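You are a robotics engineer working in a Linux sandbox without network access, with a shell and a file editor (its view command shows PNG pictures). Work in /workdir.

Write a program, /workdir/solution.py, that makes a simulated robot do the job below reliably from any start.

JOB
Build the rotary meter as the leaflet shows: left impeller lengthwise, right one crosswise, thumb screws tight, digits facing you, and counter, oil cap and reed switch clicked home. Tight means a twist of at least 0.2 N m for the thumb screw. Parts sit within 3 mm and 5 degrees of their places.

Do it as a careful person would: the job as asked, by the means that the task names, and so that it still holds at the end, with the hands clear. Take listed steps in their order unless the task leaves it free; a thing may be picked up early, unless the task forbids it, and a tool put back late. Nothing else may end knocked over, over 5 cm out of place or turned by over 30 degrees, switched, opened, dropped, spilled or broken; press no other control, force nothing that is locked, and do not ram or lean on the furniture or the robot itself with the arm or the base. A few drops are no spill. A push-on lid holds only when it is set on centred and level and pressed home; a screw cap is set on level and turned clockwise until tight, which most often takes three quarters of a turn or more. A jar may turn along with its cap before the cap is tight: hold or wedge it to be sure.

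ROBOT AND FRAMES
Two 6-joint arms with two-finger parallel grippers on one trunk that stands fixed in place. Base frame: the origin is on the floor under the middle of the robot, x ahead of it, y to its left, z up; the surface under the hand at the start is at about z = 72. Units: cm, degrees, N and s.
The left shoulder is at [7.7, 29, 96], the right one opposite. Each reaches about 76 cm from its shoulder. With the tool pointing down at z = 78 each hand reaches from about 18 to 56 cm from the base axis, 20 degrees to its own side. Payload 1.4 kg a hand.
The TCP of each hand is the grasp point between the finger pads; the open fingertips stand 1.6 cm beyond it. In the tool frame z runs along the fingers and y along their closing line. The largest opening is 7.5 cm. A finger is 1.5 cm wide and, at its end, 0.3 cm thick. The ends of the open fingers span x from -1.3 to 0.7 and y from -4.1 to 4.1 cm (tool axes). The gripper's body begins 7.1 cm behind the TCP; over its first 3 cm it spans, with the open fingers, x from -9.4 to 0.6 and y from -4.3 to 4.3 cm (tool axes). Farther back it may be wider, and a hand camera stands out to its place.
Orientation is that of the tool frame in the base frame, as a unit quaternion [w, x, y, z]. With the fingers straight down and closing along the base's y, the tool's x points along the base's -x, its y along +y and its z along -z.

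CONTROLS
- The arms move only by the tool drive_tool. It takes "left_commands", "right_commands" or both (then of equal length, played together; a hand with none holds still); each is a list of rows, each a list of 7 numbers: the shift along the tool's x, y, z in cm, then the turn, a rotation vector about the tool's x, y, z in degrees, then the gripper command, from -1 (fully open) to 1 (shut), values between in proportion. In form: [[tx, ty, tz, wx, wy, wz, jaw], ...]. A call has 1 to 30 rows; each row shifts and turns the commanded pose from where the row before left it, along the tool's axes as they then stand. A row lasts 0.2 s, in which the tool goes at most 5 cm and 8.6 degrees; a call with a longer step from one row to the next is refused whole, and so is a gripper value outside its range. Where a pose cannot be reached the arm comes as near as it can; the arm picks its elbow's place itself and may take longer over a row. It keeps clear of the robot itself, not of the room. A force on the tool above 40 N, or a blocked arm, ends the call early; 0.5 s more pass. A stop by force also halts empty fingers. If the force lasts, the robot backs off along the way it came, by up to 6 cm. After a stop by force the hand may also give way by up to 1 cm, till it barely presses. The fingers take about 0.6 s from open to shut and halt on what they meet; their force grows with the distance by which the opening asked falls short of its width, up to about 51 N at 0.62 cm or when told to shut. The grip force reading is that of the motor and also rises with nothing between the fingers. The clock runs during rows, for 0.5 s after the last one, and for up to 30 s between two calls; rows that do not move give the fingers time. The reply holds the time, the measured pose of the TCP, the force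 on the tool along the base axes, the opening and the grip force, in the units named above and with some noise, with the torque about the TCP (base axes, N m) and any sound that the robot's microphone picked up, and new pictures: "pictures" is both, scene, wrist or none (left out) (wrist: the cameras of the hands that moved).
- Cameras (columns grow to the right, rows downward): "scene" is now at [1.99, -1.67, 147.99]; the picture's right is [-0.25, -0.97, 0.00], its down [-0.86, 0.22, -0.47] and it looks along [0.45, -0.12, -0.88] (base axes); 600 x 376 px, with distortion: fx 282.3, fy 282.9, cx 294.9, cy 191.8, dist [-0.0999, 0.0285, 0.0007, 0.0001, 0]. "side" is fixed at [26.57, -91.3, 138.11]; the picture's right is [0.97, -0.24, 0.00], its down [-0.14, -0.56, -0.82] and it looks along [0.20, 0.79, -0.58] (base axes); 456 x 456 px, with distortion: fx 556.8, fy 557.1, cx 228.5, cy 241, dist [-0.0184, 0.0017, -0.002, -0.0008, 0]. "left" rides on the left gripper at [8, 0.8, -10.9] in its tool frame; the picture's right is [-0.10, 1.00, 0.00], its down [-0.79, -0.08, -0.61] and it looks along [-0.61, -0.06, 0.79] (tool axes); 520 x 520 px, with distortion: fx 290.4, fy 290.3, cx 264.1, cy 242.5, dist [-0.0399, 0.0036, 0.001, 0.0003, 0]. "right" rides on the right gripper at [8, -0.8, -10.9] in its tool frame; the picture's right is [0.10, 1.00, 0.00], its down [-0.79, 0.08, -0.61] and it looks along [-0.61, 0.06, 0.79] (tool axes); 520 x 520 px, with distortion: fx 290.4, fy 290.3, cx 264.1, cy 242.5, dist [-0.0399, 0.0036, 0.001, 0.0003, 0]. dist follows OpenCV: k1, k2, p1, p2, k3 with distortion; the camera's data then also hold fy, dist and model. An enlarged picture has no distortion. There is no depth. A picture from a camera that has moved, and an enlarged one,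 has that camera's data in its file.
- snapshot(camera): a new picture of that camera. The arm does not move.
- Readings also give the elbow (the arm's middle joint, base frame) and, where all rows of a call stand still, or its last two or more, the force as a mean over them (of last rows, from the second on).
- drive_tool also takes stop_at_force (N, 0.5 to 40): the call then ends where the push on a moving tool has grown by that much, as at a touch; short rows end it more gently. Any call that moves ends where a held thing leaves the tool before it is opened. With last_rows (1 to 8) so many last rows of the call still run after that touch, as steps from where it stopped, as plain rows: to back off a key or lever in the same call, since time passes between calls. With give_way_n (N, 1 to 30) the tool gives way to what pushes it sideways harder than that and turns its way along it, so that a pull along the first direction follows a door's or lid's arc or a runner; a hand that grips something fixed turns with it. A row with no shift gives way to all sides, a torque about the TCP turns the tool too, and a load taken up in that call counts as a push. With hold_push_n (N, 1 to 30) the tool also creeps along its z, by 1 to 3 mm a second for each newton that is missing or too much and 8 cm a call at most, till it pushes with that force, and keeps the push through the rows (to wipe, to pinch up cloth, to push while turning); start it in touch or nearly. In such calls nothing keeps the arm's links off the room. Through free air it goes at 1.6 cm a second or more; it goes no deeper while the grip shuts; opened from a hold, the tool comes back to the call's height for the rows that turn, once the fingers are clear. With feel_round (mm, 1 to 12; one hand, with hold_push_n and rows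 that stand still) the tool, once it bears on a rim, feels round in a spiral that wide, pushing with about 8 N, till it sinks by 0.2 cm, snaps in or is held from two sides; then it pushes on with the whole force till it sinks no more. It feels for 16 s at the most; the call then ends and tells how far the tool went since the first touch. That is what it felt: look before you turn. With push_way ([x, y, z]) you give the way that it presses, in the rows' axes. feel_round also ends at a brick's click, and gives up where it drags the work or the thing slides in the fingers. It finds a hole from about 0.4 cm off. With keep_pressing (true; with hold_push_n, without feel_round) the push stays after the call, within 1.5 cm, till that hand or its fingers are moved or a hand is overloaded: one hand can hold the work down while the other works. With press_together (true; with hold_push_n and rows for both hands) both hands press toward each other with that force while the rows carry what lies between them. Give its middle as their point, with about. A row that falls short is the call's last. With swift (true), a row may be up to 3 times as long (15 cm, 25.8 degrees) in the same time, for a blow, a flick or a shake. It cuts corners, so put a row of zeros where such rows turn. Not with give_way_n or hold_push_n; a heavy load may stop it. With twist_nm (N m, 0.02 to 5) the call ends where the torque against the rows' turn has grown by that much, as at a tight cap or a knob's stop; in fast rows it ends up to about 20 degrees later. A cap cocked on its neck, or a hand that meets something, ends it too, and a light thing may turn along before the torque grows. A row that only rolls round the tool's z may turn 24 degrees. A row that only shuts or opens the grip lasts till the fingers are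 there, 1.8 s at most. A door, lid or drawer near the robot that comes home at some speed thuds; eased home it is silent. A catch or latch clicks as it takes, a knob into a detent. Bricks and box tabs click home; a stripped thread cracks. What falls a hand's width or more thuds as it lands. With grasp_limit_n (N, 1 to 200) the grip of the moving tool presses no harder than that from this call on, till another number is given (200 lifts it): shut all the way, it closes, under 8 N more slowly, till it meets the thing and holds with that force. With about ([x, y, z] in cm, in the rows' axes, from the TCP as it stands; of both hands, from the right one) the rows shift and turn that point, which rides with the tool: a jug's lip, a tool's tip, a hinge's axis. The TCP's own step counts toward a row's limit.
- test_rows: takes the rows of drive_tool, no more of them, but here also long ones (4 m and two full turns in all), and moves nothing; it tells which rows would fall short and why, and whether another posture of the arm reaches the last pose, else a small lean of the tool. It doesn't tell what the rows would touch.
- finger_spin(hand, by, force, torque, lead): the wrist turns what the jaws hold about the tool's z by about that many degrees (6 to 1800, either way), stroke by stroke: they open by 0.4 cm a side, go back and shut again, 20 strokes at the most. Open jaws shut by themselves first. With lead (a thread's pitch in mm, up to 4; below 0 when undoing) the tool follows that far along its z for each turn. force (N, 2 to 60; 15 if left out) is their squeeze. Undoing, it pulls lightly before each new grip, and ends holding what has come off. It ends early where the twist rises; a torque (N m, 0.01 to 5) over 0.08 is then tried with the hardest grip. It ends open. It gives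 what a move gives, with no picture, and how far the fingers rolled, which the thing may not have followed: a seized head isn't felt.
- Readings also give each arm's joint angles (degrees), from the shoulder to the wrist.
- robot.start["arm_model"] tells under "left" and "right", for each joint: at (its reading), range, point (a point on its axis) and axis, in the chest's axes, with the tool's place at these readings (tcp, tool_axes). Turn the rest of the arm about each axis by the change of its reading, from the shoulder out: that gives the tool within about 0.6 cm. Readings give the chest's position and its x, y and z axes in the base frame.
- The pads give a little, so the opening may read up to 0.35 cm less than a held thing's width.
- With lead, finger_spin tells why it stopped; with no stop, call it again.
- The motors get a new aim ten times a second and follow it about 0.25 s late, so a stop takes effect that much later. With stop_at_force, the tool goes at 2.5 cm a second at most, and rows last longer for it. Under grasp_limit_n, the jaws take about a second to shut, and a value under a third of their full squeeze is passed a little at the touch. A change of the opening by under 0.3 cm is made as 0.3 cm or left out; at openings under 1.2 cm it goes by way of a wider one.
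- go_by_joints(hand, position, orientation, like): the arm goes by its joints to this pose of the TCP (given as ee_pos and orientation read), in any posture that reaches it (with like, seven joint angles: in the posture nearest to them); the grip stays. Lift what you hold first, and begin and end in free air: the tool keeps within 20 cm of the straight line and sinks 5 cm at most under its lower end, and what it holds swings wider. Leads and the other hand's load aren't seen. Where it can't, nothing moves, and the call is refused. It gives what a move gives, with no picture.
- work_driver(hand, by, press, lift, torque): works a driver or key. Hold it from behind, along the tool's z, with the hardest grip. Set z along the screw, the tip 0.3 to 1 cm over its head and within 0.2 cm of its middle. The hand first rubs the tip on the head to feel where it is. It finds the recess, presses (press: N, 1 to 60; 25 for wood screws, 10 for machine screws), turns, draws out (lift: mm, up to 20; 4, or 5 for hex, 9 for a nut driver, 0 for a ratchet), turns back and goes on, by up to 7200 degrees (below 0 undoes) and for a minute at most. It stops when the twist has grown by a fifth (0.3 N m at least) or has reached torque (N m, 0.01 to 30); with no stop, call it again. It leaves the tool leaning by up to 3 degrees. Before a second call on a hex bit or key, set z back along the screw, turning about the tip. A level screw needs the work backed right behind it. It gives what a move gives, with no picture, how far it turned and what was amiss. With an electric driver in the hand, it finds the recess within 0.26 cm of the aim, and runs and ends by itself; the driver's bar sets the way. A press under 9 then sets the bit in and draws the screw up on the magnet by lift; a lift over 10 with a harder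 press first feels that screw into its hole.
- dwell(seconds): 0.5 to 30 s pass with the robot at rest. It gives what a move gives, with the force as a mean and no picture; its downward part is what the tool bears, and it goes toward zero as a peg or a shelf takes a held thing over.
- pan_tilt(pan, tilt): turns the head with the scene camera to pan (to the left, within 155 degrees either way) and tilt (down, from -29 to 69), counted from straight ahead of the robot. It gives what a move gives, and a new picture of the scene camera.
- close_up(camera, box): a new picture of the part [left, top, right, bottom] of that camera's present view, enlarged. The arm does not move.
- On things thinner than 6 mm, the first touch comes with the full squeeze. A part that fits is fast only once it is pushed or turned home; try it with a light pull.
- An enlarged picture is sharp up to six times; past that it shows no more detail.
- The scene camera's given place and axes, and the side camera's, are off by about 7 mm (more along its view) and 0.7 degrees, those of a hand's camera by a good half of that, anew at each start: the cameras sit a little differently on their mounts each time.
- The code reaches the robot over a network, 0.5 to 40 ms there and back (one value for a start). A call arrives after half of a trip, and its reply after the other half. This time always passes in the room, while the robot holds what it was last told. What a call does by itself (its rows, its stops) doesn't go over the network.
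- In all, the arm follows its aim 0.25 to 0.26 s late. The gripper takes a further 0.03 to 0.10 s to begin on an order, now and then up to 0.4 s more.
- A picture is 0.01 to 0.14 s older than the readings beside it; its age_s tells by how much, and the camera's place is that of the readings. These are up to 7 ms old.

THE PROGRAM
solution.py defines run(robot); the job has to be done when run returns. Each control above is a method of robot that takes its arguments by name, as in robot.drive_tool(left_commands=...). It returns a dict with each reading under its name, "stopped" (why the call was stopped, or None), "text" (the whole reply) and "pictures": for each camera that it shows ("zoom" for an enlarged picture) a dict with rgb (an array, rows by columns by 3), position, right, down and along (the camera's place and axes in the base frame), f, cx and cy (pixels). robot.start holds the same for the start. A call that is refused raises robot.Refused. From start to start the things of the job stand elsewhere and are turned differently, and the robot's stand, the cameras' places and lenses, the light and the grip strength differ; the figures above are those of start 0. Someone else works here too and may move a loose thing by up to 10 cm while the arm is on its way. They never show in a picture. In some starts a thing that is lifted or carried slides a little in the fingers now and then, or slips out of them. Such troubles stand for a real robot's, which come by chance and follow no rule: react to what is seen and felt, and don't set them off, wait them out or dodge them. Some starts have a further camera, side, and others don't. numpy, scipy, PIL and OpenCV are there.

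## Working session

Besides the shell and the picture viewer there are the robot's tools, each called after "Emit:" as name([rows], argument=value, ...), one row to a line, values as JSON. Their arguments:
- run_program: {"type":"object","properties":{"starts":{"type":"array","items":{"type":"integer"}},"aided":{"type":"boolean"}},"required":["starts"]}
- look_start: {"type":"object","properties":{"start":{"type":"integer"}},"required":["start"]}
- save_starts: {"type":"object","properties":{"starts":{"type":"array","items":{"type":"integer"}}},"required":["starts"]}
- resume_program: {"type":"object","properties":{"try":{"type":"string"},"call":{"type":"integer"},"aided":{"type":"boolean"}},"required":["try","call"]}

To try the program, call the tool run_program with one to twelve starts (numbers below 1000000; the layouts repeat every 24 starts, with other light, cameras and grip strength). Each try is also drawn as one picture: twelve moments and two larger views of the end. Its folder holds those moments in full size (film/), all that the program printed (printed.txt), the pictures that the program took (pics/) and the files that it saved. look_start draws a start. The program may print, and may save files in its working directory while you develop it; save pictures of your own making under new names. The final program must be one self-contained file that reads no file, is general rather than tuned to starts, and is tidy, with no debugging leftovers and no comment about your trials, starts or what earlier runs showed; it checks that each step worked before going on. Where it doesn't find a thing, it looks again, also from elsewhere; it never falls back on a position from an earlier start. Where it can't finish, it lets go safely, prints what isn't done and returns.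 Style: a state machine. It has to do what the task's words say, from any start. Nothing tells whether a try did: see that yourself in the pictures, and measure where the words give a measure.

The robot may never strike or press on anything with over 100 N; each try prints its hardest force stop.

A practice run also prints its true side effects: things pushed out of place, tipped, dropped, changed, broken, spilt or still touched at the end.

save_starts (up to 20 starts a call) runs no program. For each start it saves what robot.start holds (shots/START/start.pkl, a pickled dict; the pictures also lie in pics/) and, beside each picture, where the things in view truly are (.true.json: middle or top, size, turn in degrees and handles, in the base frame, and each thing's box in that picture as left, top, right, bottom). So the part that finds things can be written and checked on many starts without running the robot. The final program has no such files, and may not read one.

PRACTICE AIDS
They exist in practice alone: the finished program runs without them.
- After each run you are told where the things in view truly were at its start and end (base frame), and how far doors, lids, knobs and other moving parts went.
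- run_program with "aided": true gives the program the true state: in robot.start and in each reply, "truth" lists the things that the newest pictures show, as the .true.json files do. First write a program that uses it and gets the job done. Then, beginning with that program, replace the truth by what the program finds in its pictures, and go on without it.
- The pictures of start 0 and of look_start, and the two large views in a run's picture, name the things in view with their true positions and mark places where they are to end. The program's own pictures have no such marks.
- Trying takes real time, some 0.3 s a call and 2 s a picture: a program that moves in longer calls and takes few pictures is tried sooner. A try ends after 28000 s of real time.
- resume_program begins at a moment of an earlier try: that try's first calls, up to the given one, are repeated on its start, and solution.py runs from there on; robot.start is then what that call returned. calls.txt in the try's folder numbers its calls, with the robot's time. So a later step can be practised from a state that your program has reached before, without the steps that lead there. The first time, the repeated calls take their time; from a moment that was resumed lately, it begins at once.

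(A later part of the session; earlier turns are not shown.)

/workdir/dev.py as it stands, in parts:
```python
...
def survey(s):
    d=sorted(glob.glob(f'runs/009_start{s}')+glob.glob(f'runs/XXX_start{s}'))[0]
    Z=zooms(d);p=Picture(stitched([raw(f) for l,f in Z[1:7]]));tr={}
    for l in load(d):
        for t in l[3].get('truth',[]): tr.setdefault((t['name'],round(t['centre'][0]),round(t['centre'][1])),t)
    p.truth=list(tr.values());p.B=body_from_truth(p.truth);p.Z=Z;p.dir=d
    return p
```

```bash
cd /workdir && cat src/e_picture.py geo.py
```

```text
# ---------------------------------------------------------------------------
# Pictures, and fitting the edges of a shape to them
# ---------------------------------------------------------------------------

def stated_camera(data):
    axes = np.array([data["right"], data["down"], data["along"]]).T
    return pose(data["position"], Rotation.from_matrix(axes).as_matrix())


def stitched(tiles):
    """One large picture out of enlarged parts of the same view."""
    f = tiles[0]["f"]
    boxes = np.array([(np.array([[0, 0], np.subtract(tile["rgb"].shape[1::-1], 1)])
                       - [tile["cx"], tile["cy"]]) * f / tile["f"] for tile in tiles])
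    origin = boxes[:, 0].min(0)
    size = (boxes[:, 1].max(0) - origin).astype(int)
    rgb = np.zeros((size[1], size[0], 3), np.uint8)
    for tile, box in zip(tiles, boxes):
        warp = np.c_[np.eye(2) * f / tile["f"], box[0] - origin]
        cv2.warpAffine(np.ascontiguousarray(tile["rgb"]), warp, tuple(size), rgb,
                       borderMode=cv2.BORDER_TRANSPARENT)
    return dict(tiles[0], rgb=rgb, cx=-origin[0], cy=-origin[1])


class Picture:
    """An enlarged, and so undistorted, picture. Points are given in the camera's frame."""

    DIRECTIONS = 12

    def __init__(self, data):
        self.rgb = np.asarray(data["rgb"], np.float32)
        self.f = data["f"]
        self.centre = np.array([data["cx"], data["cy"]])
        self.size = np.array(self.rgb.shape[1::-1])
        self.stated = stated_camera(data)
        self.tone = np.log(self.rgb + 30)
        self._smooth, self._maps = {}, {}

    def project(self, points):
        return self.centre + self.f * points[..., :2] / np.maximum(points[..., 2:], 0.1)

    def rays(self, pixels):
        return unit(np.concatenate([(pixels - self.centre) / self.f, np.ones_like(pixels[..., :1])], -1))

    def holds(self, pixels, border=2):
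        return ((pixels >= border) & (pixels <= self.size - 1 - border)).all(-1)

    def outline(self, frame, points, directions):
        """Pixels of edge points of a shape at a frame, and the edges' normals in the picture."""
        pixels = self.project(apply(frame, points))
        tangent = unit(self.project(apply(frame, points + 0.01 * directions)) - pixels)
        return pixels, tangent[..., ::-1] * [1, -1]

    def smooth(self, grain):
        if grain not in self._smooth:
            self._smooth[grain] = cv2.GaussianBlur(self.tone, (0, 0), 0.7 * grain)
        return self._smooth[grain]

    @staticmethod
    def _contrast(change):
        """The size of a change of tone, in which a change of colour counts extra."""
        light = change.mean(-1)
        return np.sqrt(light ** 2 + 3 * ((change - light[..., None]) ** 2).mean(-1))

    def edge_maps(self, grain):
        """For each direction of the normal, how much every grain-th pixel looks like such an edge."""
        if grain not in self._maps:
            tone = self.smooth(grain)[::grain, ::grain]
            across, down = (cv2.Sobel(tone, cv2.CV_32F, *order, scale=1 / 8) for order in ((1, 0), (0, 1)))
            angles = np.arange(self.DIRECTIONS, dtype=np.float32) * np.float32(np.pi / self.DIRECTIONS)
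            maps = np.array([self._contrast(np.cos(a) * across + np.sin(a) * down) for a in angles])
            peak = maps.max(0) + 1e-6
            nearby = cv2.dilate(peak, np.ones((3, 3), np.uint8))
            self._maps[grain] = (maps / peak) ** 6 * peak / (nearby + 0.025)
        return self._maps[grain]

    def direction_bins(self, normals):
        angles = np.arctan2(normals[..., 1], normals[..., 0])
        return np.round(angles * self.DIRECTIONS / np.pi).astype(int) % self.DIRECTIONS

    def best_shifts(self, pixels, normals, reach, grain, count):
        """The shifts of an outline, within reach pixels, that put it best onto edges."""
        span = int(reach / grain) + 1
        maps = np.pad(self.edge_maps(grain), ((0, 0), (span, span + 1), (span, span + 1)), constant_values=0.15)
        total = np.zeros((2 * span + 1, 2 * span + 1), np.float32)
        for (u, v), k in zip(np.round(pixels / grain).astype(int), self.direction_bins(normals)):
            total += maps[k, v:v + 2 * span + 1, u:u + 2 * span + 1]
        rows, columns = np.nonzero((total == cv2.dilate(total, np.ones((5, 5), np.uint8)))
                                   & (total > 0.7 * total.max()))
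        order = np.argsort(-total[rows, columns])[:count]
        return (np.c_[columns, rows][order] - span) * float(grain)

    def nearest_edges(self, pixels, normals, spread):
        """Along each normal, the way in pixels to the likeliest edge, and how clear it is (0 to 1)."""
        grain = 1 if spread < 4 else 2 if spread < 10 else 4
        steps = np.arange(-int(2.5 * spread / grain) - 3, int(2.5 * spread / grain) + 4) * grain
        tone = 0
        for aside in (-1.5, 0, 1.5):
            base = pixels + aside * grain * normals[:, ::-1] * [1, -1]
            grid = (base[:, None] + steps[:, None] * normals[:, None]).astype(np.float32)
            tone = tone + cv2.remap(self.smooth(grain), grid, None, cv2.INTER_LINEAR,
                                    borderMode=cv2.BORDER_REPLICATE) / 3
        slope = self._contrast(tone[:, 2:] - tone[:, :-2]) / 2
        before, middle, after = slope[:, :-2], slope[:, 1:-1], slope[:, 2:]
        places = steps[2:-2] + grain * np.clip(
            0.5 * (after - before) / np.maximum(2 * middle - before - after, 1e-6), -0.5, 0.5)
        clear = np.where((middle >= before) & (middle > after), middle ** 2 / (middle ** 2 + 0.015 ** 2), 0)
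        best = (clear * middle ** 0.3 * np.exp(-0.5 * (places / spread) ** 2)).argmax(1)
        rows = np.arange(len(pixels))
        return places[rows, best], clear[rows, best]

    def sensitivity(self, frame, points, normals):
        """Pixels along each normal per nudge of the shape in its own frame."""
        seen = apply(frame, points)
        pull = np.c_[normals, -(normals * seen[:, :2]).sum(1) / seen[:, 2]] * self.f / seen[:, 2:]
        pull = pull @ frame[:3, :3]
        return np.c_[pull, np.cross(points, pull)]


class Fit:
    """The pose of a shape in a camera's frame, from an expected pose and its covariance.

    screens lists the (shape, frame) pairs that may hide it. match is the share of its visible
    edges that the picture bears out, and information what the picture tells about the pose.
    """

    FEWEST_POINTS = 14

    def __init__(self, picture, shape, expected, covariance, screens=(), spins=(0,)):
        self.picture, self.shape, self.expected, self.screens = picture, shape, expected, screens
        self.stiffness = np.linalg.inv(covariance + 1e-8 * np.eye(6))
        self.frame, self.match, self.count, self.information = expected, 0.0, 0, np.zeros((6, 6))
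        self.merit = -np.inf
        self.scale = picture.f / max(length(apply(expected, shape.corners.mean(0))), 1)
        for spin in spins:
            for frame, spread in self._first_guesses(expected @ turn("z", spin), covariance):
                self._refine(frame, spread)

    @property
    def surprise(self):
        """How many standard deviations the pose lies from the expected one."""
        return self._surprise(self.frame)

    def _surprise(self, frame):
        step = step_of(inverse(self.expected) @ frame)
        return np.sqrt(step @ self.stiffness @ step)

    def _edges(self, frame):
        points, directions = self.shape.visible_edges(inverse(frame)[:3, 3])
        shown = self.picture.holds(self.picture.project(apply(frame, points)))
        for shape, place in self.screens:
            local = inverse(place)
            shown[shown] = ~shape.hides(local[:3, 3], apply(local @ frame, points[shown]), 0.04)
        return points[shown], directions[shown]

    def _first_guesses(self, frame, covariance):
        """Poses to refine, found by sliding the outline over the picture, with their doubt in pixels."""
        picture = self.picture
        points, directions = self._edges(frame)
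        if len(points) < self.FEWEST_POINTS:
            return
        self.count = max(self.count, len(points))
        pixels, normals = picture.outline(frame, points, directions)
        slide = np.array([picture.sensitivity(frame, points, np.tile(axis, (len(points), 1))).mean(0)
                          for axis in np.eye(2)])
        sliding = slide @ covariance @ slide.T + 0.01 * np.eye(2)
        gain = covariance @ slide.T @ np.linalg.inv(sliding)
        rows = picture.sensitivity(frame, points, normals)
        bending = np.sqrt(np.einsum("ni,ij,nj->n", rows, covariance - gain @ slide @ covariance, rows).mean())
        reach = min(3.5 * np.sqrt(np.linalg.eigvalsh(sliding)[-1]) + 3, 260)
        grain = int(np.clip(min(0.7 * bending, np.ptp(pixels, axis=0).max() / 30), 1 + (reach > 80), 8))
        for move in picture.best_shifts(pixels, normals, reach, grain, 4):
            yield frame @ nudge(gain @ move), np.clip(bending, 1.5 * grain, 3 * grain)

    def _refine(self, frame, spread):
        picture = self.picture
        finest = max(0.8, 0.012 * self.scale)
        for k, doubt in enumerate(np.r_[np.geomspace(max(spread, finest), finest, 8), finest, finest]):
            if k % 3 == 0:
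                points, directions = self._edges(frame)
                if len(points) < self.FEWEST_POINTS:
                    return
            pixels, normals = picture.outline(frame, points, directions)
            misses, clear = picture.nearest_edges(pixels, normals, 1.3 * doubt)
            rows = picture.sensitivity(frame, points, normals)
            strayed = step_of(inverse(self.expected) @ frame)
            step = np.zeros(6)
            for _ in range(3):
                weights = clear / (1 + ((misses - rows @ step) / doubt) ** 2) ** 2 / doubt ** 2
                information = rows.T @ (weights[:, None] * rows)
                step = np.linalg.solve(information + self.stiffness,
                                       rows.T @ (weights * misses) - self.stiffness @ strayed)
            frame = frame @ nudge(step)
        support = (clear * np.exp(-0.5 * ((misses - rows @ step) / finest) ** 2)).sum()
        match = support / max(len(points), 0.7 * self.count)
        merit = match - 0.004 * self._surprise(frame) ** 2
        if merit > self.merit:
            self.frame, self.match, self.merit = frame, match, merit
            self.information = information * min(1, 100 / len(points))


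from dev import *
FRONT=turn('x',90*DEG)   # local z -> -y, local y -> z
def body(H=6.0,W=5.9,yc=0.0,sy=-0.35,r=0.4,R=2.4,a=1.6,sx=5.3,sr=0.33,dx=4.6,dy=1.9,dr=0.42,pz=0.5,pl=16.8,pw=11,py=0.0,bx=7.6,by=4.7,br=0.55,pr=1.5,ph=3.2,pyf=5.0,pR=1.9,lx=4.2,lw=2.7,lh=2.0,lz=3.2):
    s=Shape(0.25)
    s.prism(oblong(12.8,W,r,0,yc),pz,H).prism(oblong(pl,pw,0.01,0,py),0,pz,rims=(False,True))
    t=np.degrees(np.arccos(a/R))
    s.mark(np.vstack([arc(R,a,0,t-180,180-t,60)[:-1],arc(R,-a,0,t,360-t,60)[:-1]]),H)
    for k in(-1,1):
        s.mark(arc(sr,k*sx,sy),H).mark(arc(dr,k*dx,dy),H).mark(oblong(lw,lh,0.01,k*lx,lz),W/2-yc,FRONT)
        for j in(-1,1): s.mark(arc(br,k*bx,py+j*by),pz+0.05)
    s.block(arc(pR,0,ph),-pyf-2*yc,pyf,FRONT).mark(arc(pr,0,ph),pyf,FRONT).wall(arc(pR,0,ph),-pyf-2*yc,pyf,FRONT,(False,False))
    return s
import inspect
def defaults(f): return {k:v.default for k,v in inspect.signature(f).parameters.items()}
def lobes(c,r,w):
    rc=(c*c+w*w-r*r)/(2*(r-w));t=np.degrees(np.arctan2(w+rc,c))
    half=np.vstack([arc(r,c,0,t-180,180-t,28)[:-1],arc(rc,0,w+rc,-t,t-180,9)[:-1]])
    return np.vstack([half,-half])
def impeller(c=1.15,r=1.15,w=0.8,z0=0.8,z1=4.8,sr=0.4,ch=0.12):
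    s=Shape(0.12).wall(lobes(c,r,w),z0,z1).block(oblong(2*c,2*w),z0,z1)
    for k in(-1,1): s.block(arc(r,k*c),z0,z1)
    return s.prism(arc(sr),z1,9.5-ch).mark(arc(sr-ch),9.5).prism(arc(sr),0.05,z0,rims=(True,False))
def dowel(r=0.4,ch=0.12): return Shape(0.1).prism(arc(r),ch,3.6-ch).mark(arc(r-ch),3.6)
def bearing(R=1.1,a=0.88,b=0.6,c=0.4): return Shape(0.1).prism(arc(R),0,1.1).mark(arc(a),1.1).mark(arc(b),1.1).mark(arc(c),1.1)
def magnet(R=1.1,a=0.92,b=0.6,c=0.4,h=1.2): return Shape(0.1).prism(arc(R),0,h).mark(arc(a),h).mark(arc(b),h).mark(arc(c),h)
def gear(R=1.47,h=0.8,a=0.7,c=0.4): return Shape(0.1).block(arc(R),0,h).prism(arc(a),h,1.4).mark(arc(c),1.4)
def cap(R=0.88,a=0.72,ch=0.12): return Shape(0.1).prism(arc(R),0,1.8-ch).mark(arc(a),1.8)
def reed(R=0.75,z0=1.2,z1=3.3,r0=0.4,r1=0.42): return Shape(0.1).prism(arc(R),z0,z1).prism(arc(r0),0,z0,rims=(True,False)).prism(arc(r1),z1,4)
def screw(R=1.17,z0=6.2,z1=6.8,r0=0.3,r1=0.55,ch=0.1): return Shape(0.1).prism(arc(R),z1,8.3-ch).prism(arc(r0),0,z0,rims=(True,False)).prism(arc(r1),z0,z1,rims=(True,False))
def plate(r=0.5,cb=1.12,sh=0.45,zc=0.7,sr=0.35,dr=0.42,sy=-0.4,dy=1.8,W=5.9,h=1.4):
    s=Shape().prism(oblong(12.8,W,r),0,h)
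    for k in(-1,1): s.mark(arc(cb,k*1.6),h).mark(arc(sr,k*5.3,sy),h).mark(arc(dr,k*4.6,dy),h)
    return s
def cover(r=0.5,h=4.0,sr=0.35,bx=-1.6,by=0.0,br=0.9,bh=4.9,nx=2.5,ny=1.4,nr=0.5,nh=4.9,W=5.9):
    s=Shape().prism(oblong(12.8,W,r),0,h).prism(arc(br,bx,by),h,bh).prism(arc(nr,nx,ny),h,nh)
    for k in(-1,1): s.mark(arc(sr,k*5.3,-0.4),h)
    return s
def counter(L=4.6,W=4.0,r=0.4,hx=0,hy=0.5,hr=0.4,ww=3.6,wh=1.6,wz=2.0):
    return Shape(0.15).prism(oblong(L,W,r),0,3.6).mark(arc(hr,hx,hy),3.6).mark(oblong(ww,wh,0.01,0,wz),W/2,FRONT)
def rack(x0=-29.,x1=-13.,y0=-7.2,y1=11.7,h=1.6):
    return Shape(0.4).prism(oblong(x1-x0,y1-y0,0.6,(x0+x1)/2,(y0+y1)/2),0,h)
MAKE={'impeller':impeller,'dowel pin':dowel,'ball bearing':bearing,'magnet coupling':magnet,'timing gear':gear,'oil cap':cap,'reed switch':reed,'thumb screw':screw,'head plate':plate,'gear cover':cover,'counter':counter}
def tpose(t): return pose([*t['centre'][:2],t['foot_top_z'][0]])@turn('z',t['yaw']*DEG)
BODY=dict(H=5.9,W=5.9,sy=-0.4,r=0.5,R=2.41,sr=0.31,dy=1.8,dr=0.39,pz=0.1,pl=16.7,pw=10.9,bx=7.78,by=4.8,br=0.58,pr=1.49,ph=3.13,pyf=5.17,pR=2.0,lx=4.2,lw=2.96,lh=2.32,lz=3.26)
def true_cam(p):
    """scene camera pose from body fit + truth of flat parts"""
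    from scipy.optimize import least_squares
    f=Fit(p,body(**BODY),inverse(p.stated)@p.B,cov(1.5,1.5,1,1,1,1));C=p.B@inverse(f.frame);X=[apply(p.B,(0,0,5.9))];U=[p.project(apply(f.frame,(0,0,5.9)))]
    for t in p.truth:
        if t['name'] in('ball bearing','magnet coupling','head plate'):
            g=Fit(p,MAKE[t['name']](),inverse(C)@tpose(t),cov(.3,.3,.01,.1,.1,1));top=(0,0,t['size'][2])
            if g.match>.5:X.append(apply(tpose(t),top));U.append(p.project(apply(g.frame,top)))
    X=np.array(X);U=np.array(U)
    r=least_squares(lambda x:np.r_[(p.project(apply(inverse(p.stated@nudge(x)),X))-U).ravel()/.6,x/[.7,.7,1,.012,.012,.012]],np.zeros(6))
    p.err=r.x;p.res=r.fun[:-6]*.6
    return p.stated@nudge(r.x)
def fingers(w,f0=0.65,f1=0.65,f2=0.65,b0=-0.5,b1=-2.9,b2=-4.4,t0=0.27,t1=0.75,t2=1.4,zk=-1.2,i0=0.,i1=0.,i2=0.):
    s=Shape(0.12)
    for k in(-1,1):
        s.loft([np.array([(f,k*(w/2+i),z),(f,k*(w/2+t),z),(b,k*(w/2+t),z),(b,k*(w/2+i),z)]) for f,b,i,t,z in((f0,b0,i0,t0,1.6),(f1,b1,i1,t1,zk),(f2,b2,i2,t2,-2.8))])
    return s
MOUNT={'left':nudge([8,.8,-10.9,-0.4964,-0.5471,1.6017]),'right':nudge([8,-.8,-10.9,-0.5335,-0.4838,1.4156])}
```

```bash
cd /workdir && cat exp/simple.py exp/e2.py devlog.py dev.py build.py tr.py py mont.py
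```

```text
DOWN=pose(rotation=np.diag([-1.,1,-1]))
def tp(p,yaw=0,pitch=0,side=0): return pose(p)@turn('z',yaw*DEG)@turn('y',-pitch*DEG)@turn('x',side*DEG)@DOWN
def read_tool(r,h):
    q=r[h+'_orientation'];return pose(r[h+'_ee_pos'],Rotation.from_quat([*q[1:],q[0]]).as_matrix())
class SArm:
    def __init__(s,robot,h):
        s.robot=robot;s.h=h;s.k=Linkage(robot.start,h);s.T=read_tool(robot.start,h);s.q=s.k.joints(s.T);s.jaw=-1
    def play(s,Q,**kw):
        rows=[]
        for q in Q:
            T=s.k.tool(q);d=step_of(inverse(s.T)@T);rows.append([*map(float,d[:3]),*map(float,d[3:]/DEG),s.jaw]);s.T=T;s.q=q
        for i in range(0,len(rows),30): r=s.robot.drive_tool(**{s.h+'_commands':rows[i:i+30]},**(kw if i+30>=len(rows) else {}))
        s.r=r;return r
    def goq(s,q,wait=3,**kw):
        n=1
        while True:
            Q=np.linspace(s.q,q,n+1);T=s.k.tool(Q);D=np.array([step_of(inverse(a)@b) for a,b in zip(T,T[1:])])
            if length(D[:,:3]).max()<4.8 and length(D[:,3:]).max()<8.3*DEG:break
            n+=1
        return s.play(list(Q[1:])+[q]*wait,**kw)
    def go(s,T,**kw):
        q=s.k.joints(T)
        assert s.k.margin(q)>0,q/DEG
        return s.goq(q,**kw)
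def px(p,P):
    d=np.array(P)-p['position']
    return p['cx']+p['f']*d@p['right']/(d@p['along']),p['cy']+p['f']*d@p['down']/(d@p['along'])
def campose(p): return pose(p['position'],Rotation.from_matrix(np.array([p['right'],p['down'],p['along']]).T).as_matrix())
def body_from_truth(tr):
    P=[t for t in tr if t['name']=='dowel pin'];y=P[0]['yaw']*DEG;R=turn('z',y)
    t=min(P,key=lambda t:np.array(t['centre'])@R[:3,0])
    return pose([*t['centre'][:2],72])@R@shift(26.5,5.0)
def run(robot):
    robot=Log(robot)
    A={h:SArm(robot,h) for h in('left','right')}
    B=body_from_truth(robot.start['truth']);c=apply(B,(0,0,5))
    park={h:np.array([-75*a.k.mirror,-20,110,70,0,0])*DEG for h,a in A.items()}
    for h,a in A.items(): a.goq(park[h],0)
    robot.close_up(camera='scene',box=[60,38,540,338])
    d=apply(B,(0,2,0))-robot.start['pictures']['scene']['position']
    p=robot.pan_tilt(pan=float(np.arctan2(d[1],d[0])/DEG),tilt=float(min(68,np.arctan2(-d[2],length(d[:2]))/DEG)))['pictures']['scene']
    w=300*p['f']/1450;hh=188*p['f']/1450
    for j in(-1,1):
        for i in(-2,0,2):
            u,v=p['cx']+i*w*.97,p['cy']+j*hh*.97
            robot.close_up(camera='scene',box=[u-w,v-hh,u+w,v+hh])
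    h=min(A,key=lambda h:length(apply(B,(-21,0,0))-A[h].k.base)) if int(p['f']*10)%2 else 'right'
    a=A[h];tg=apply(B,(-21,2,0) if h=='left' else (19,-5,0))
    az=np.arctan2(*(tg-a.k.base)[1::-1])/DEG
    for pitch in range(10,70,5):
        T=tp(tg+[0,0,21],az,pitch)
        if a.k.margin(a.k.joints(T))>0.05:break
    a.go(T)
    robot.close_up(camera=h,box=[80,0,440,360])
    for jaw,hw in((-1,120),(0,75),(0.7,55)):
        a.jaw=jaw;a.play([a.q]*3)
        robot.close_up(camera=h,box=[264-hw,240-hw,264+hw,240+hw])
import pickle,time
class Log:
    def __init__(s,robot):
        s._r=robot;s.start=robot.start;s.Refused=robot.Refused;s._f=open('log.pkl','wb');s.n=0;s._dump('start',{},robot.start,0)
    def _dump(s,name,kw,r,dt):
        r=dict(r);r['pictures']={k:{a:b for a,b in v.items() if a!='rgb'} for k,v in (r.get('pictures') or {}).items()}
        pickle.dump((s.n,name,kw,r,dt),s._f);s._f.flush()
    def __getattr__(s,name):
        f=getattr(s._r,name)
        def g(**kw):
            t=time.time();s.n+=1;r=f(**kw);s._dump(name,kw,r,time.time()-t);return r
        return g
def load(d):
    f=open(d+'/log.pkl','rb');L=[]
    while True:
        try:L.append(pickle.load(f))
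        except EOFError:return L
import sys;sys.path.insert(0,'/workdir')
from lib import *
import json,glob,pickle,time
from devlog import load
from mont import mont
np.set_printoptions(precision=2,suppress=True,linewidth=200)
def pic(path):
    d=json.load(open(path[:-4]+'.json'));d['rgb']=cv2.imread(path)[...,::-1]
    if 'dist' in d:
        K=np.array([[d['f'],0,d['cx']],[0,d['fy'],d['cy']],[0,0,1]]);K2=K.copy();K2[1,1]=d['f']
        d['rgb']=cv2.undistort(d['rgb'],K,np.array(d['dist']),None,K2)
    p=Picture(d);p.path=path;return p
def zooms(d):
    L=[l for l in load(d) if l[1]=='close_up'];F=sorted(glob.glob(d+'/pics/*zoom.png'),key=lambda f:int(f.split('/')[-1].split('_')[0]))
    return list(zip(L,F))
def draw(p,items,up=1,im=None,screens=False):
    if im is None: im=cv2.resize(p.rgb[...,::-1].astype(np.uint8),None,fx=up,fy=up,interpolation=cv2.INTER_CUBIC)
    for k,(sh,T) in enumerate(items):
        P,D=sh.visible_edges(inverse(T)[:3,3])
        if screens:
            for s2,T2 in items:
                if T2 is not T and len(P): P=P[~s2.hides(inverse(T2)[:3,3],apply(inverse(T2)@T,P),0.0)]
        for u,v in (p.project(apply(T,P))+.5)*up-.5:
            if abs(u)+abs(v)<1e4: cv2.circle(im,(int(u*16),int(v*16)),14,[(255,0,255),(0,255,0),(0,0,255),(255,255,0)][k%4],-1,cv2.LINE_AA,4)
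    return im
def rectify(p,T,z,x0,x1,y0,y1,s=60):
    X,Y=np.meshgrid(np.arange(x0,x1,1/s),np.arange(y1,y0,-1/s))
    g=p.project(apply(T,np.stack([X,Y,X*0+z],-1).reshape(-1,3))).reshape(*X.shape,2).astype(np.float32)
    im=cv2.remap(p.rgb[...,::-1].astype(np.uint8),g,None,cv2.INTER_CUBIC)
    for x in range(int(np.ceil(x0)),int(x1)+1):
        for y in range(int(np.ceil(y0)),int(y1)+1):
            c=(int(round((x-x0)*s)),int(round((y1-y)*s)));cv2.drawMarker(im,c,(0,0,255) if x%5==0 and y%5==0 else (255,120,0),cv2.MARKER_CROSS,11 if x==0 and y==0 else 4)
    return im
def cov(*s): s=np.array(s,float);s[3:]*=DEG;return np.diag(s**2)
def fit_geometry(make,params,free,views,iters=6,spreads=(4,3,2,1.5,1.2,1.2),prior=None,fix_pose=False):
    """views: list of [picture, frame, screens]; numeric shape derivatives via nearest edge points"""
    from scipy.spatial import cKDTree
    for it in range(iters):
        sh=make(**params);alts=[make(**{**params,k:params[k]+0.01}) for k in free];n=len(free)
        H=np.eye(n)*4;g=np.zeros(n);store=[];sp=spreads[min(it,len(spreads)-1)];res=[]
        for v in views:
            p,T=v[:2];eye=inverse(T)[:3,3];P,D=sh.visible_edges(eye);ok=p.holds(p.project(apply(T,P)))
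            for s2,T2 in v[2]: ok&=~s2.hides(inverse(T2)[:3,3],apply(inverse(T2)@T,P),0.1)
            P,D=P[ok],D[ok];px_,nr=p.outline(T,P,D);m,c=p.nearest_edges(px_,nr,sp*1.3);J=p.sensitivity(T,P,nr);G=np.zeros((len(P),n))
            for k,a in enumerate(alts):
                if len(a.edges)==len(sh.edges): A=a.edges[cKDTree(sh.edges[:,0]).query(P)[1],0]
                else:
                    A,DA=a.facing_edges(eye);i=cKDTree(np.c_[A,DA*.3]).query(np.c_[P,D*.3])[1];t=unit(D+DA[i]);A=A[i]-t*((A[i]-P)*t).sum(1)[:,None]
                G[:,k]=(np.clip((A-P)/0.01,-2,2)*J[:,:3]).sum(1)
            w=c/(1+(m/sp)**2)**2;Hp=J.T@(w[:,None]*J)+np.eye(6)*1e-1;gp=J.T@(w*m)
            if len(v)>3: Hp=Hp+v[4];gp=gp-v[4]@step_of(inverse(v[3])@T)
            if fix_pose: Hp=Hp+1e12*np.eye(6)
            X=G.T@(w[:,None]*J);Hi=np.linalg.inv(Hp)
            H+=G.T@(w[:,None]*G)-X@Hi@X.T;g+=G.T@(w*m)-X@Hi@gp;store.append((Hi,gp,X));res.append((c*np.exp(-.5*m**2)).mean())
        d=np.linalg.solve(H,g)
        for k,x in zip(free,d):params[k]+=x
        for v,(Hi,gp,X) in zip(views,store): v[1]=v[1]@nudge(Hi@(gp-X.T@d))
    sd=np.sqrt(np.diag(np.linalg.inv(H)))
    print('match %.2f'%np.mean(res),', '.join('%s=%.3f'%(k,params[k])+('?' if s>0.02 else '') for k,s in zip(free,sd)))
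    return params
def raw(path):
    d=json.load(open(path[:-4]+'.json'));d['rgb']=cv2.imread(path)[...,::-1];return d
def survey(s):
    d=sorted(glob.glob(f'runs/009_start{s}')+glob.glob(f'runs/XXX_start{s}'))[0]
    Z=zooms(d);p=Picture(stitched([raw(f) for l,f in Z[1:7]]));tr={}
    for l in load(d):
        for t in l[3].get('truth',[]): tr.setdefault((t['name'],round(t['centre'][0]),round(t['centre'][1])),t)
    p.truth=list(tr.values());p.B=body_from_truth(p.truth);p.Z=Z;p.dir=d
    return p
import sys,glob
parts=sorted(glob.glob('/workdir/src/*.py'))
s=''.join(open(f).read() for f in parts)
for f in sys.argv[1:]: s+='\n'+open(f).read()
open('/workdir/solution.py','w').write(s.rstrip()+'\n')
open('/workdir/lib.py','w').write(''.join(open(f).read() for f in parts)+'\n'+open('/workdir/exp/simple.py').read())
compile(s,'solution.py','exec')
import json,glob
def truth(s):
    out={}
    for f in sorted(glob.glob(f'shots/{s}/pics/*.true.json')):
        d=json.load(open(f))
        for t in d['things']:
            out[(t['name'],tuple(t['centre']))]=t
        for k in d:
            if k not in('time_s','things'): print(k,d[k])
    return [out[k] for k in sorted(out)]
if __name__=='__main__':
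    for s in range(24):
        print(s,' | '.join(f"{t['name'][:4]+t['name'].split()[-1][:1]} {t['centre'][0]:.0f},{t['centre'][1]:.0f},{t['yaw']:.0f}"+(f" T{t['tilt']}" if t['tilt']>4 else '')+('' if t['foot_top_z'][0]==72 else f" z{t['foot_top_z'][0]-72:.1f}") for t in truth(s)))
#!/bin/bash
cd /workdir; rm -f /tmp/m.png; OMP_NUM_THREADS=1 OPENBLAS_NUM_THREADS=1 PYTHONPATH=$PYTHONPATH:/workdir exec python3 "$@"
import sys,cv2,numpy as np
def mont(files,out,cols=3,size=None,rot=False):
    ims=[cv2.imread(f) if isinstance(f,str) else f for f in files]
    if rot: ims=[i[::-1,::-1] for i in ims]
    if size: ims=[cv2.resize(i,(size,int(size*i.shape[0]/i.shape[1])),interpolation=cv2.INTER_AREA) for i in ims]
    h=max(i.shape[0] for i in ims);w=max(i.shape[1] for i in ims)
    rows=(len(ims)+cols-1)//cols
    M=np.zeros((rows*h,cols*w,3),np.uint8)
    for k,i in enumerate(ims): M[k//cols*h:k//cols*h+i.shape[0],k%cols*w:k%cols*w+i.shape[1]]=i
    cv2.imwrite(out,M)
if __name__=='__main__':
    a=sys.argv
    mont(a[5:],a[1],int(a[2]),int(a[3]) or None,bool(int(a[4])))
```

View /workdir/start0/pics/000_scene.png

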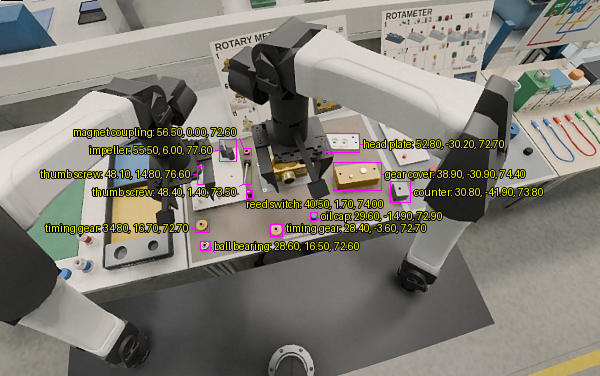

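```bash
cd /workdir && cat > /tmp/a.py <<'E'
from geo import *
p=survey(0);print(p.rgb.shape,p.f)
cv2.imwrite('/tmp/m.png',p.rgb[...,::-1].astype(np.uint8))
E
./py /tmp/a.py; python3 tr.py | cut -c1-420; cat cal1.py fing.py
```

```text
(732, 1731, 3) 1365.2
0 ballb 29,16,9 | ballb 64,18,-167 | counc 31,-42,-8 | dowep 42,10,-90 z0.4 | dowep 42,16,-90 z0.4 | gearc 39,-31,86 | headp 53,-30,-105 | impei 56,6,-125 z0.8 | impei 56,15,-65 z0.8 | magnc 56,0,-107 | oil c 30,-15,25 | reeds 40,2,-144 | thums 48,15,-90 z0.3 | thums 48,1,74 T95 z-0.2 | timig 28,-4,30 | timig 35,17,-134
1 ballb 34,-26,32 | ballb 36,-21,26 | counc 39,-44,164 | dowep 46,0,-90 z0.4 | dowep 46,6,-90 z0.4 | gearc 44,-26,99 | headp 50,-43,78 | impei 63,-15,16 T90 | impei 70,4,110 T90 | magnc 40,1,57 | oil c 32,-32,-141 | reeds 41,-8,81 | thums 53,-10,-70 T82 z-1.3 | thums 53,5,-90 z0.3 | timig 38,-14,39 | timig 61,-26,-54
2 ballb 29,8,-109 | ballb 47,-17,0 | counc 36,-22,-135 | dowep 42,16,-90 z0.4 | dowep 42,21,-90 z0.4 | gearc 56,-12,66 | headp 55,-28,-123 | impei 56,1,176 T90 | impei 72,20,28 | magnc 30,14,-100 | oil c 35,-4,-117 | reeds 38,6,-3 | thums 48,11,-90 z0.3 | thums 49,24,-144 T101 z-0.1 | timig 28,-6,-12 | timig 30,-32,89
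3 ballb 38,-7,30 | ballb 42,-2,-57 | counc 50,-42,-127 | dowep 52,6,-90 z0.4 | dowep 52,11,-90 z0.4 | gearc 47,-27,71 | headp 65,-38,-50 | impei 64,-9,-180 T90 | impei 66,10,-65 z0.8 | magnc 38,-28,167 | oil c 37,-23,-10 | reeds 47,-6,90 | thums 58,1,-90 z0.3 | thums 58,10,-90 z0.3 | timig 38,11,27 | timig 42,-13,-14
4 ballb 33,-12,92 | ballb 35,-20,-167 | counc 45,-39,172 | dowep 46,0,-90 z0.4 | dowep 46,6,-90 z0.4 | gearc 56,-45,-81 | headp 62,-28,-108 | impei 60,5,-65 z0.8 | impei 62,-12,76 | magnc 40,-13,121 | oil c 39,-36,-68 | reeds 44,-13,-175 | thums 53,-9,95 T83 z-1.1 | thums 53,5,-90 z0.3 | timig 41,-24,60 | timig 51,-33,127
5 ballb 28,6,143 | ballb 39,2,-33 | counc 29,-22,-77 | dowep 42,16,-90 z0.4 | dowep 42,21,-90 z0.4 | gearc 41,-28,-129 | headp 66,-33,-178 | impei 50,5,-62 | impei 56,20,-65 z0.8 | magnc 49,-18,103 | oil c 35,-15,-88 | reeds 44,4,83 | thums 48,11,-90 z0.3 | thums 48,20,-90 z0.3 | timig 27,-2,135 | timig 34,0,57
6 ballb 23,-12,-69 | ballb 29,-9,19 | counc 25,-37,-13 | dowep 36,10,-90 z0.4 | dowep 36,16,-90 z0.4 | gearc 39,-31,-90 | headp 48,-33,95 | impei 50,6,-125 z0.8 | impei 50,15,-65 z0.8 | magnc 23,1,-122 | oil c 24,-19,56 | reeds 36,-5,-148 z0.1 | thums 43,15,-90 z0.3 | thums 55,-3,-54 T82 z-1.0 | timig 31,4,96 | timig 54,-17,-22
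7 ballb 28,-16,-105 | ballb 35,-13,168 | counc 34,-36,-138 | dowep 42,10,-90 z0.4 | dowep 42,16,-90 z0.4 | gearc 45,-36,-87 | headp 53,-24,88 | impei 54,0,45 | impei 56,15,-65 z0.8 | magnc 40,-12,2 | oil c 30,-21,69 | reeds 33,-6,91 | thums 48,6,-90 z0.3 | thums 48,15,-90 z0.3 | timig 33,11,142 | timig 36,-26,78
8 ballb 34,5,116 | ballb 41,-6,-93 | counc 35,-32,162 | dowep 46,6,-90 z0.4 | dowep 46,11,-90 z0.4 | gearc 45,-39,66 | headp 61,-41,-124 | impei 60,10,-65 z0.8 | impei 65,-8,-41 | magnc 36,-17,58 | oil c 44,-27,174 | reeds 49,-6,11 T93 z-0.3 | thums 53,10,-90 z0.3 | thums 55,-3,35 T99 | timig 41,-11,-161 | timig 58,-28,142
9 ballb 25,37,-73 | ballb 34,32,47 | counc 56,6,-26 | dowep 25,48,-45 z0.4 | dowep 29,44,-45 z0.4 | gearc 48,18,-95 | headp 67,23,-44 | impei 28,62,-122 T57 z-0.7 | impei 42,51,-80 z0.8 | magnc 31,18,-135 | oil c 48,5,-172 | reeds 40,34,-177 z0.1 | thums 31,52,-45 z0.3 | thums 37,45,-45 z0.3 | timig 50,47,61 | timig 56,42,138
10 ballb 28,15,-100 | ballb 31,-10,-11 | counc 31,-36,59 | dowep 42,10,-90 z0.4 | dowep 42,16,-90 z0.4 | gearc 37,-19,-171 | headp 50,-30,-97 | impei 57,-3,75 T90 | impei 65,10,72 T90 | magnc 30,-2,-141 | oil c 30,-27,-72 | reeds 61,-1,103 T90 z-0.3 | thums 48,6,-90 z0.3 | thums 48,15,-90 z0.3 | timig 37,-10,104 | timig 59,-18,-4
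11 ballb 33,-5,155 | ballb 33,-14,55 | counc 32,-49,-112 | dowep 42,0,-90 z0.4 | dowep 42,6,-90 z0.4 | gearc 42,-35,-9 | headp 48,-48,-52 | impei 55,-9,10 | impei 56,5,-65 z0.8 | magnc 60,-14,-119 | oil c 29,-34,149 | reeds 40,-20,-118 | thums 35,-15,69 T82 z-0.9 | thums 48,5,-90 z0.3 | timig 32,-22,98 | timig 55,-22,55
12 ballb 32,11,-71 | ballb 34,-2,-154 | counc 31,-17,-83 | dowep 42,20,-90 z0.4 | dowep 42,26,-90 z0.4 | gearc 44,-28,73 | headp 54,-26,-102 | impei 52,34,-174 T58 z-0.5 | impei 57,1,62 | magnc 39,-11,20 | oil c 28,-2,147 | reeds 37,2,39 | thums 43,11,96 T83 z-1.1 | thums 47,29,166 T99 z-0.1 | timig 33,24,55 | timig 55,-11,111
13 ballb 30,2,-79 | ballb 34,-23,160 | counc 43,-41,-74 | dowep 42,6,-90 z0.4 | dowep 42,11,-90 z0.4 | gearc 36,-9,-42 | headp 45,-30,-18 | impei 56,1,-125 z0.8 | impei 60,9,-132 | magnc 36,8,-180 | oil c 31,-32,-13 | reeds 42,0,-90 z0.4 | thums 48,1,-90 z0.3 | thums 50,15,108 T83 z-1.1 | timig 32,-41,100 | timig 56,-10,-50
14 ballb 32,3,78 | ballb 60,-11,-177 | counc 31,-30,59 | dowep 42,6,-90 z0.4 | dowep 42,11,-90 z0.4 | gearc 44,-32,-65 | headp 56,-38,-86 | impei 52,16,99 | impei 63,4,-36 T90 | magnc 33,-2,35 | oil c 34,-9,-3 | reeds 34,-22,-8 | thums 48,10,-90 z0.3 | thums 51,-4,83 T83 z-1.1 | timig 28,-14,-91 | timig 59,-24,167
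15 ballb 24,-0,-72 | ballb 54,-15,41 | counc 36,-24,-37 | dowep 36,16,-90 z0.4 | dowep 36,21,-90 z0.4 | gearc 50,-33,-21 | headp 52,-22,4 | impei 50,11,-125 z0.8 | impei 50,20,-65 z0.8 | magnc 22,-20,-30 | oil c 28,-1,83 | reeds 40,4,4 T90 z-0.1 | thums 44,25,-162 T97 | thums 45,6,-16 T97 z0.1 | timig 38,-16,-142 | timig 58,-3,75
16 ballb 28,-11,-118 | ballb 30,6,-90 | counc 39,-39,81 | dowep 36,10,-90 z0.4 | dowep 36,16,-90 z0.4 | gearc 40,-24,102 | headp 55,-33,-82 | impei 50,15,-65 z0.8 | impei 51,-2,-74 | magnc 24,16,149 | oil c 31,-35,156 | reeds 33,-0,-38 | thums 43,15,-90 z0.3 | thums 45,0,98 T83 z-1.4 | timig 31,-17,48 | timig 56,-10,121
17 ballb 38,-18,76 | ballb 54,-17,-70 | counc 30,-42,172 | dowep 42,0,-90 z0.4 | dowep 42,6,-90 z0.4 | gearc 39,-44,98 | headp 57,-30,-116 | impei 52,-10,-45 | impei 52,12,78 T90 | magnc 33,-26,2 | oil c 38,-34,-15 | reeds 42,-14,-1 z0.1 | thums 48,-4,-90 z0.3 | thums 48,5,-90 z0.3 | timig 28,-16,48 | timig 59,-16,-79
18 ballb 40,-17,155 | ballb 58,-8,-80 | counc 32,-45,-16 | dowep 42,6,-90 z0.4 | dowep 42,11,-90 z0.4 | gearc 34,-23,-7 | headp 60,-43,-83 | impei 55,16,-96 | impei 56,1,-125 z0.8 | magnc 31,9,120 | oil c 37,-36,-92 | reeds 45,-6,7 | thums 48,1,-90 z0.3 | thums 48,10,-90 z0.3 | timig 34,-2,150 | timig 50,-26,-138
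19 ballb 25,-11,-19 | ballb 28,-23,-23 | counc 29,-29,-70 | dowep 42,6,-90 z0.4 | dowep 42,11,-90 z0.4 | gearc 38,-38,-81 | headp 52,-39,-102 | impei 54,-6,-46 | impei 60,8,20 | magnc 53,-14,118 | oil c 36,-21,-76 | reeds 44,-4,87 | thums 48,1,-90 z0.3 | thums 48,10,-90 z0.3 | timig 36,-10,-142 | timig 54,-26,76
20 ballb 29,-17,-65 | ballb 33,-5,149 | counc 39,-30,-80 | dowep 42,6,-90 z0.4 | dowep 42,11,-90 z0.4 | gearc 34,-41,133 | headp 48,-40,-66 | impei 52,-6,55 | impei 62,10,-156 | magnc 59,-21,-69 | oil c 34,-22,36 | reeds 32,-10,123 | thums 48,1,-90 z0.3 | thums 49,14,98 T82 z-1.0 | timig 35,4,6 | timig 36,-15,72
21 ballb 32,-20,175 | ballb 35,18,132 | counc 38,-26,162 | dowep 42,10,-90 z0.4 | dowep 42,16,-90 z0.4 | gearc 36,-39,-105 | headp 57,-30,-106 | impei 56,15,-65 z0.8 | impei 58,-10,-169 | magnc 28,-0,96 | oil c 36,-18,-31 | reeds 47,1,-164 | thums 48,6,-90 z0.3 | thums 48,15,-90 z0.3 | timig 37,-10,-95 | timig 58,-4,45
22 ballb 34,14,26 | ballb 34,-8,-102 | counc 30,-35,-1 | dowep 42,10,-90 z0.4 | dowep 42,16,-90 z0.4 | gearc 41,-32,46 | headp 58,-11,45 | impei 50,-0,-174 | impei 56,15,-65 z0.8 | magnc 35,1,70 | oil c 29,-12,-178 | reeds 43,-3,7 z0.1 | thums 48,6,-90 z0.3 | thums 48,15,-90 z0.3 | timig 37,-20,65 | timig 61,-26,151
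23 ballb 23,-1,57 | ballb 30,2,-77 | counc 30,-24,-106 | dowep 36,20,-90 z0.4 | dowep 36,26,-90 z0.4 | gearc 35,-13,176 | headp 52,-15,-2 | impei 56,7,-1 | impei 60,23,44 T90 | magnc 57,18,-125 | oil c 21,-18,-112 | reeds 33,16,43 | thums 43,16,-90 z0.3 | thums 43,25,-90 z0.3 | timig 40,-26,72 | timig 58,-0,-69
from dev import *
from scipy.optimize import least_squares
D=pickle.load(open('cal.pkl','rb'))
st=pickle.load(open('shots/0/start.pkl','rb'));K={h:Linkage(st,h) for h in('left','right')}
def grav(k,q):
    F=k.frames(q);ax=[f[:3,i] for f,i in zip(F,(2,1,1,1,2,0))]
    ms=[(1,1.2,apply(F[1],(0,0,13))),(2,0.9,apply(F[2],(12,0,5))),(3,0.45,apply(F[3],(6,0,5))),(4,0.35,apply(F[4],(2,0,0))),(5,0.6,apply(F[5],(8,0,-0.8)))]
    return np.array([sum(m*9.81/100*np.cross(c-F[j][:3,3],-UP)@ax[j] for i,m,c in ms if i>=j) for j in range(6)])
X0={}
for h in K:
    X=np.mean([inverse(o['tool'])@o['stated'] for d in D.values() for o in d if o['h']==h],0);X0[h]=pose(X[:3,3],Rotation.from_matrix(X[:3,:3]).as_matrix())
    if __name__=='__main__':print(h,step_of(X0[h]).round(4).tolist())
for d in D.values():
    for i,o in enumerate(d): o['g']=grav(K[o['h']],o['q']);o['dir']=np.sign(o['q']-d[i-1]['q'])
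def solve(d,mode):
    def res(x,split=False):
        B=d[0]['B']@nudge([*x[:3],0,0,0]);R=[]
        for o in d:
            y=x[4:34] if o['h']=='left' else x[34:]
            dq=y[6:12]*DEG+('g' in mode)*y[12:18]*DEG*o['g']+('d' in mode)*y[18:24]*DEG*o['dir']+('s' in mode)*y[24:30]*DEG*np.tanh(o['g']/0.02)
            T=K[o['h']].tool(o['q']+dq)@inverse(K[o['h']].tool(o['q']))@o['tool']
            Tm=B@inverse(o['M'])@inverse(X0[o['h']]@nudge(y[:6]*[1,1,1,DEG,DEG,DEG]))
            R.append(step_of(inverse(T)@Tm)/[1,1,1,DEG,DEG,DEG])
        if split:return np.array(R)
        return np.r_[(np.array(R)/[.1,.1,.1,.25,.25,.25]).ravel(),x/np.r_[2,2,2,1,[.4,.4,.5,.5,.5,.5]+[3]*24,[.4,.4,.5,.5,.5,.5]+[3]*24]]
    x=least_squares(res,np.zeros(64),max_nfev=6).x
    return x,res(x,True)
if __name__=='__main__':
  for n,d in D.items():
    for mode in('','g','gds'):
        x,R=solve(d,mode);print(n,mode,'rms',np.sqrt((R**2).mean(0)),'body',apply(d[0]['B'],x[:3]))
        if mode!='g':
            for y in(x[4:34],x[34:]):print('    ',*y.reshape(5,6)[:2 if mode=='' else 5])
from geo import *
from scipy.spatial import cKDTree
G=[]
for s in range(12):
    d=f'runs/009_start{s}';Z=zooms(d);L=load(d);h=Z[-1][0][2]['camera']
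    G.append(dict(h=h,T=inverse(MOUNT[h]),T0=inverse(MOUNT[h]),v=[(pic(f),L[l[0]-1][3][h+'_width']) for l,f in Z[-3:]],own=1))
d='runs/010_start0';Z=zooms(d);L=load(d)
for i in range(0,10,2):
    l,f=Z[i];p=pic(f);r=L[l[0]-1][3];T=inverse(p.stated)@read_tool(r,'right');G.append(dict(h='x',T=T,T0=T,v=[(p,r['right_width']),(pic(Z[i+1][1]),r['right_width'])],own=0))
P=defaults(fingers);P.pop('w');free=list(P);n=len(free)
def adj(T):
    R=T[:3,:3];A=np.zeros((6,6));A[:3,:3]=A[3:,3:]=R;A[:3,3:]=np.cross(T[:3,3],R.T).T;return A
for g in G:
    A=adj(inverse(g['T0']));C=A@cov(.25,.25,.4,.25,.25,.25)@A.T if g['own'] else cov(1,1,1,3,3,3);g['K']=np.linalg.inv(C)
    p,w=g['v'][0 if g['own'] else 1];g['T']=Fit(p,fingers(w),g['T0'],C).frame
for sp in(8,6,4,3,2,2,1.5,1.5,1.2,1.2):
    H=np.eye(n)*30;H[0,0]=1e6;b=np.zeros(n);st=[];sc=[]
    for g in G:
        Hp=g['K']*10;gp=-Hp@step_of(inverse(g['T0'])@g['T']);X=np.zeros((n,6));T=g['T'];eye=inverse(T)[:3,3]
        for p,w in g['v']:
            Q,D=fingers(w,**P).visible_edges(eye);ok=p.holds(p.project(apply(T,Q)));Q,D=Q[ok],D[ok]
            px_,nr=p.outline(T,Q,D);m,c=p.nearest_edges(px_,nr,sp*1.3);J=p.sensitivity(T,Q,nr);S=np.zeros((len(Q),n))
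            for k,name in enumerate(free):
                A,DA=fingers(w,**{**P,name:P[name]+.01}).facing_edges(eye);i=cKDTree(np.c_[A,DA*.3]).query(np.c_[Q,D*.3])[1];A=A[i]-DA[i]*((A[i]-Q)*DA[i]).sum(1)[:,None]
                S[:,k]=(np.clip((A-Q)/.01,-1.2,1.2)*J[:,:3]).sum(1)
            W=c/(1+(m/sp)**2)**2;Hp=Hp+J.T@(W[:,None]*J);gp+=J.T@(W*m);X+=S.T@(W[:,None]*J);H+=S.T@(W[:,None]*S);b+=S.T@(W*m);sc.append((c*np.exp(-.5*m**2)).mean())
        Hi=np.linalg.inv(Hp);H-=X@Hi@X.T;b-=X@Hi@gp;st.append((Hi,gp,X))
    dd=np.linalg.solve(H,b)
    for k,x in zip(free,dd):P[k]+=x
    for g,(Hi,gp,X) in zip(G,st):g['T']=g['T']@nudge(Hi@(gp-X.T@dd))
print(np.array(sc),{k:round(float(v),3) for k,v in P.items()})
E=np.array([step_of(g['T0']@inverse(g['T']))/[1,1,1,DEG,DEG,DEG] for g in G if g['own']]);print(E.mean(0),E.std(0))
mont([draw(p,[(fingers(w,**P),g['T'])]) for g,i in((G[1],1),(G[5],2),(G[12],0),(G[14],0)) for p,w in g['v'][i:i+1]],'/tmp/m.png',4,400)
```

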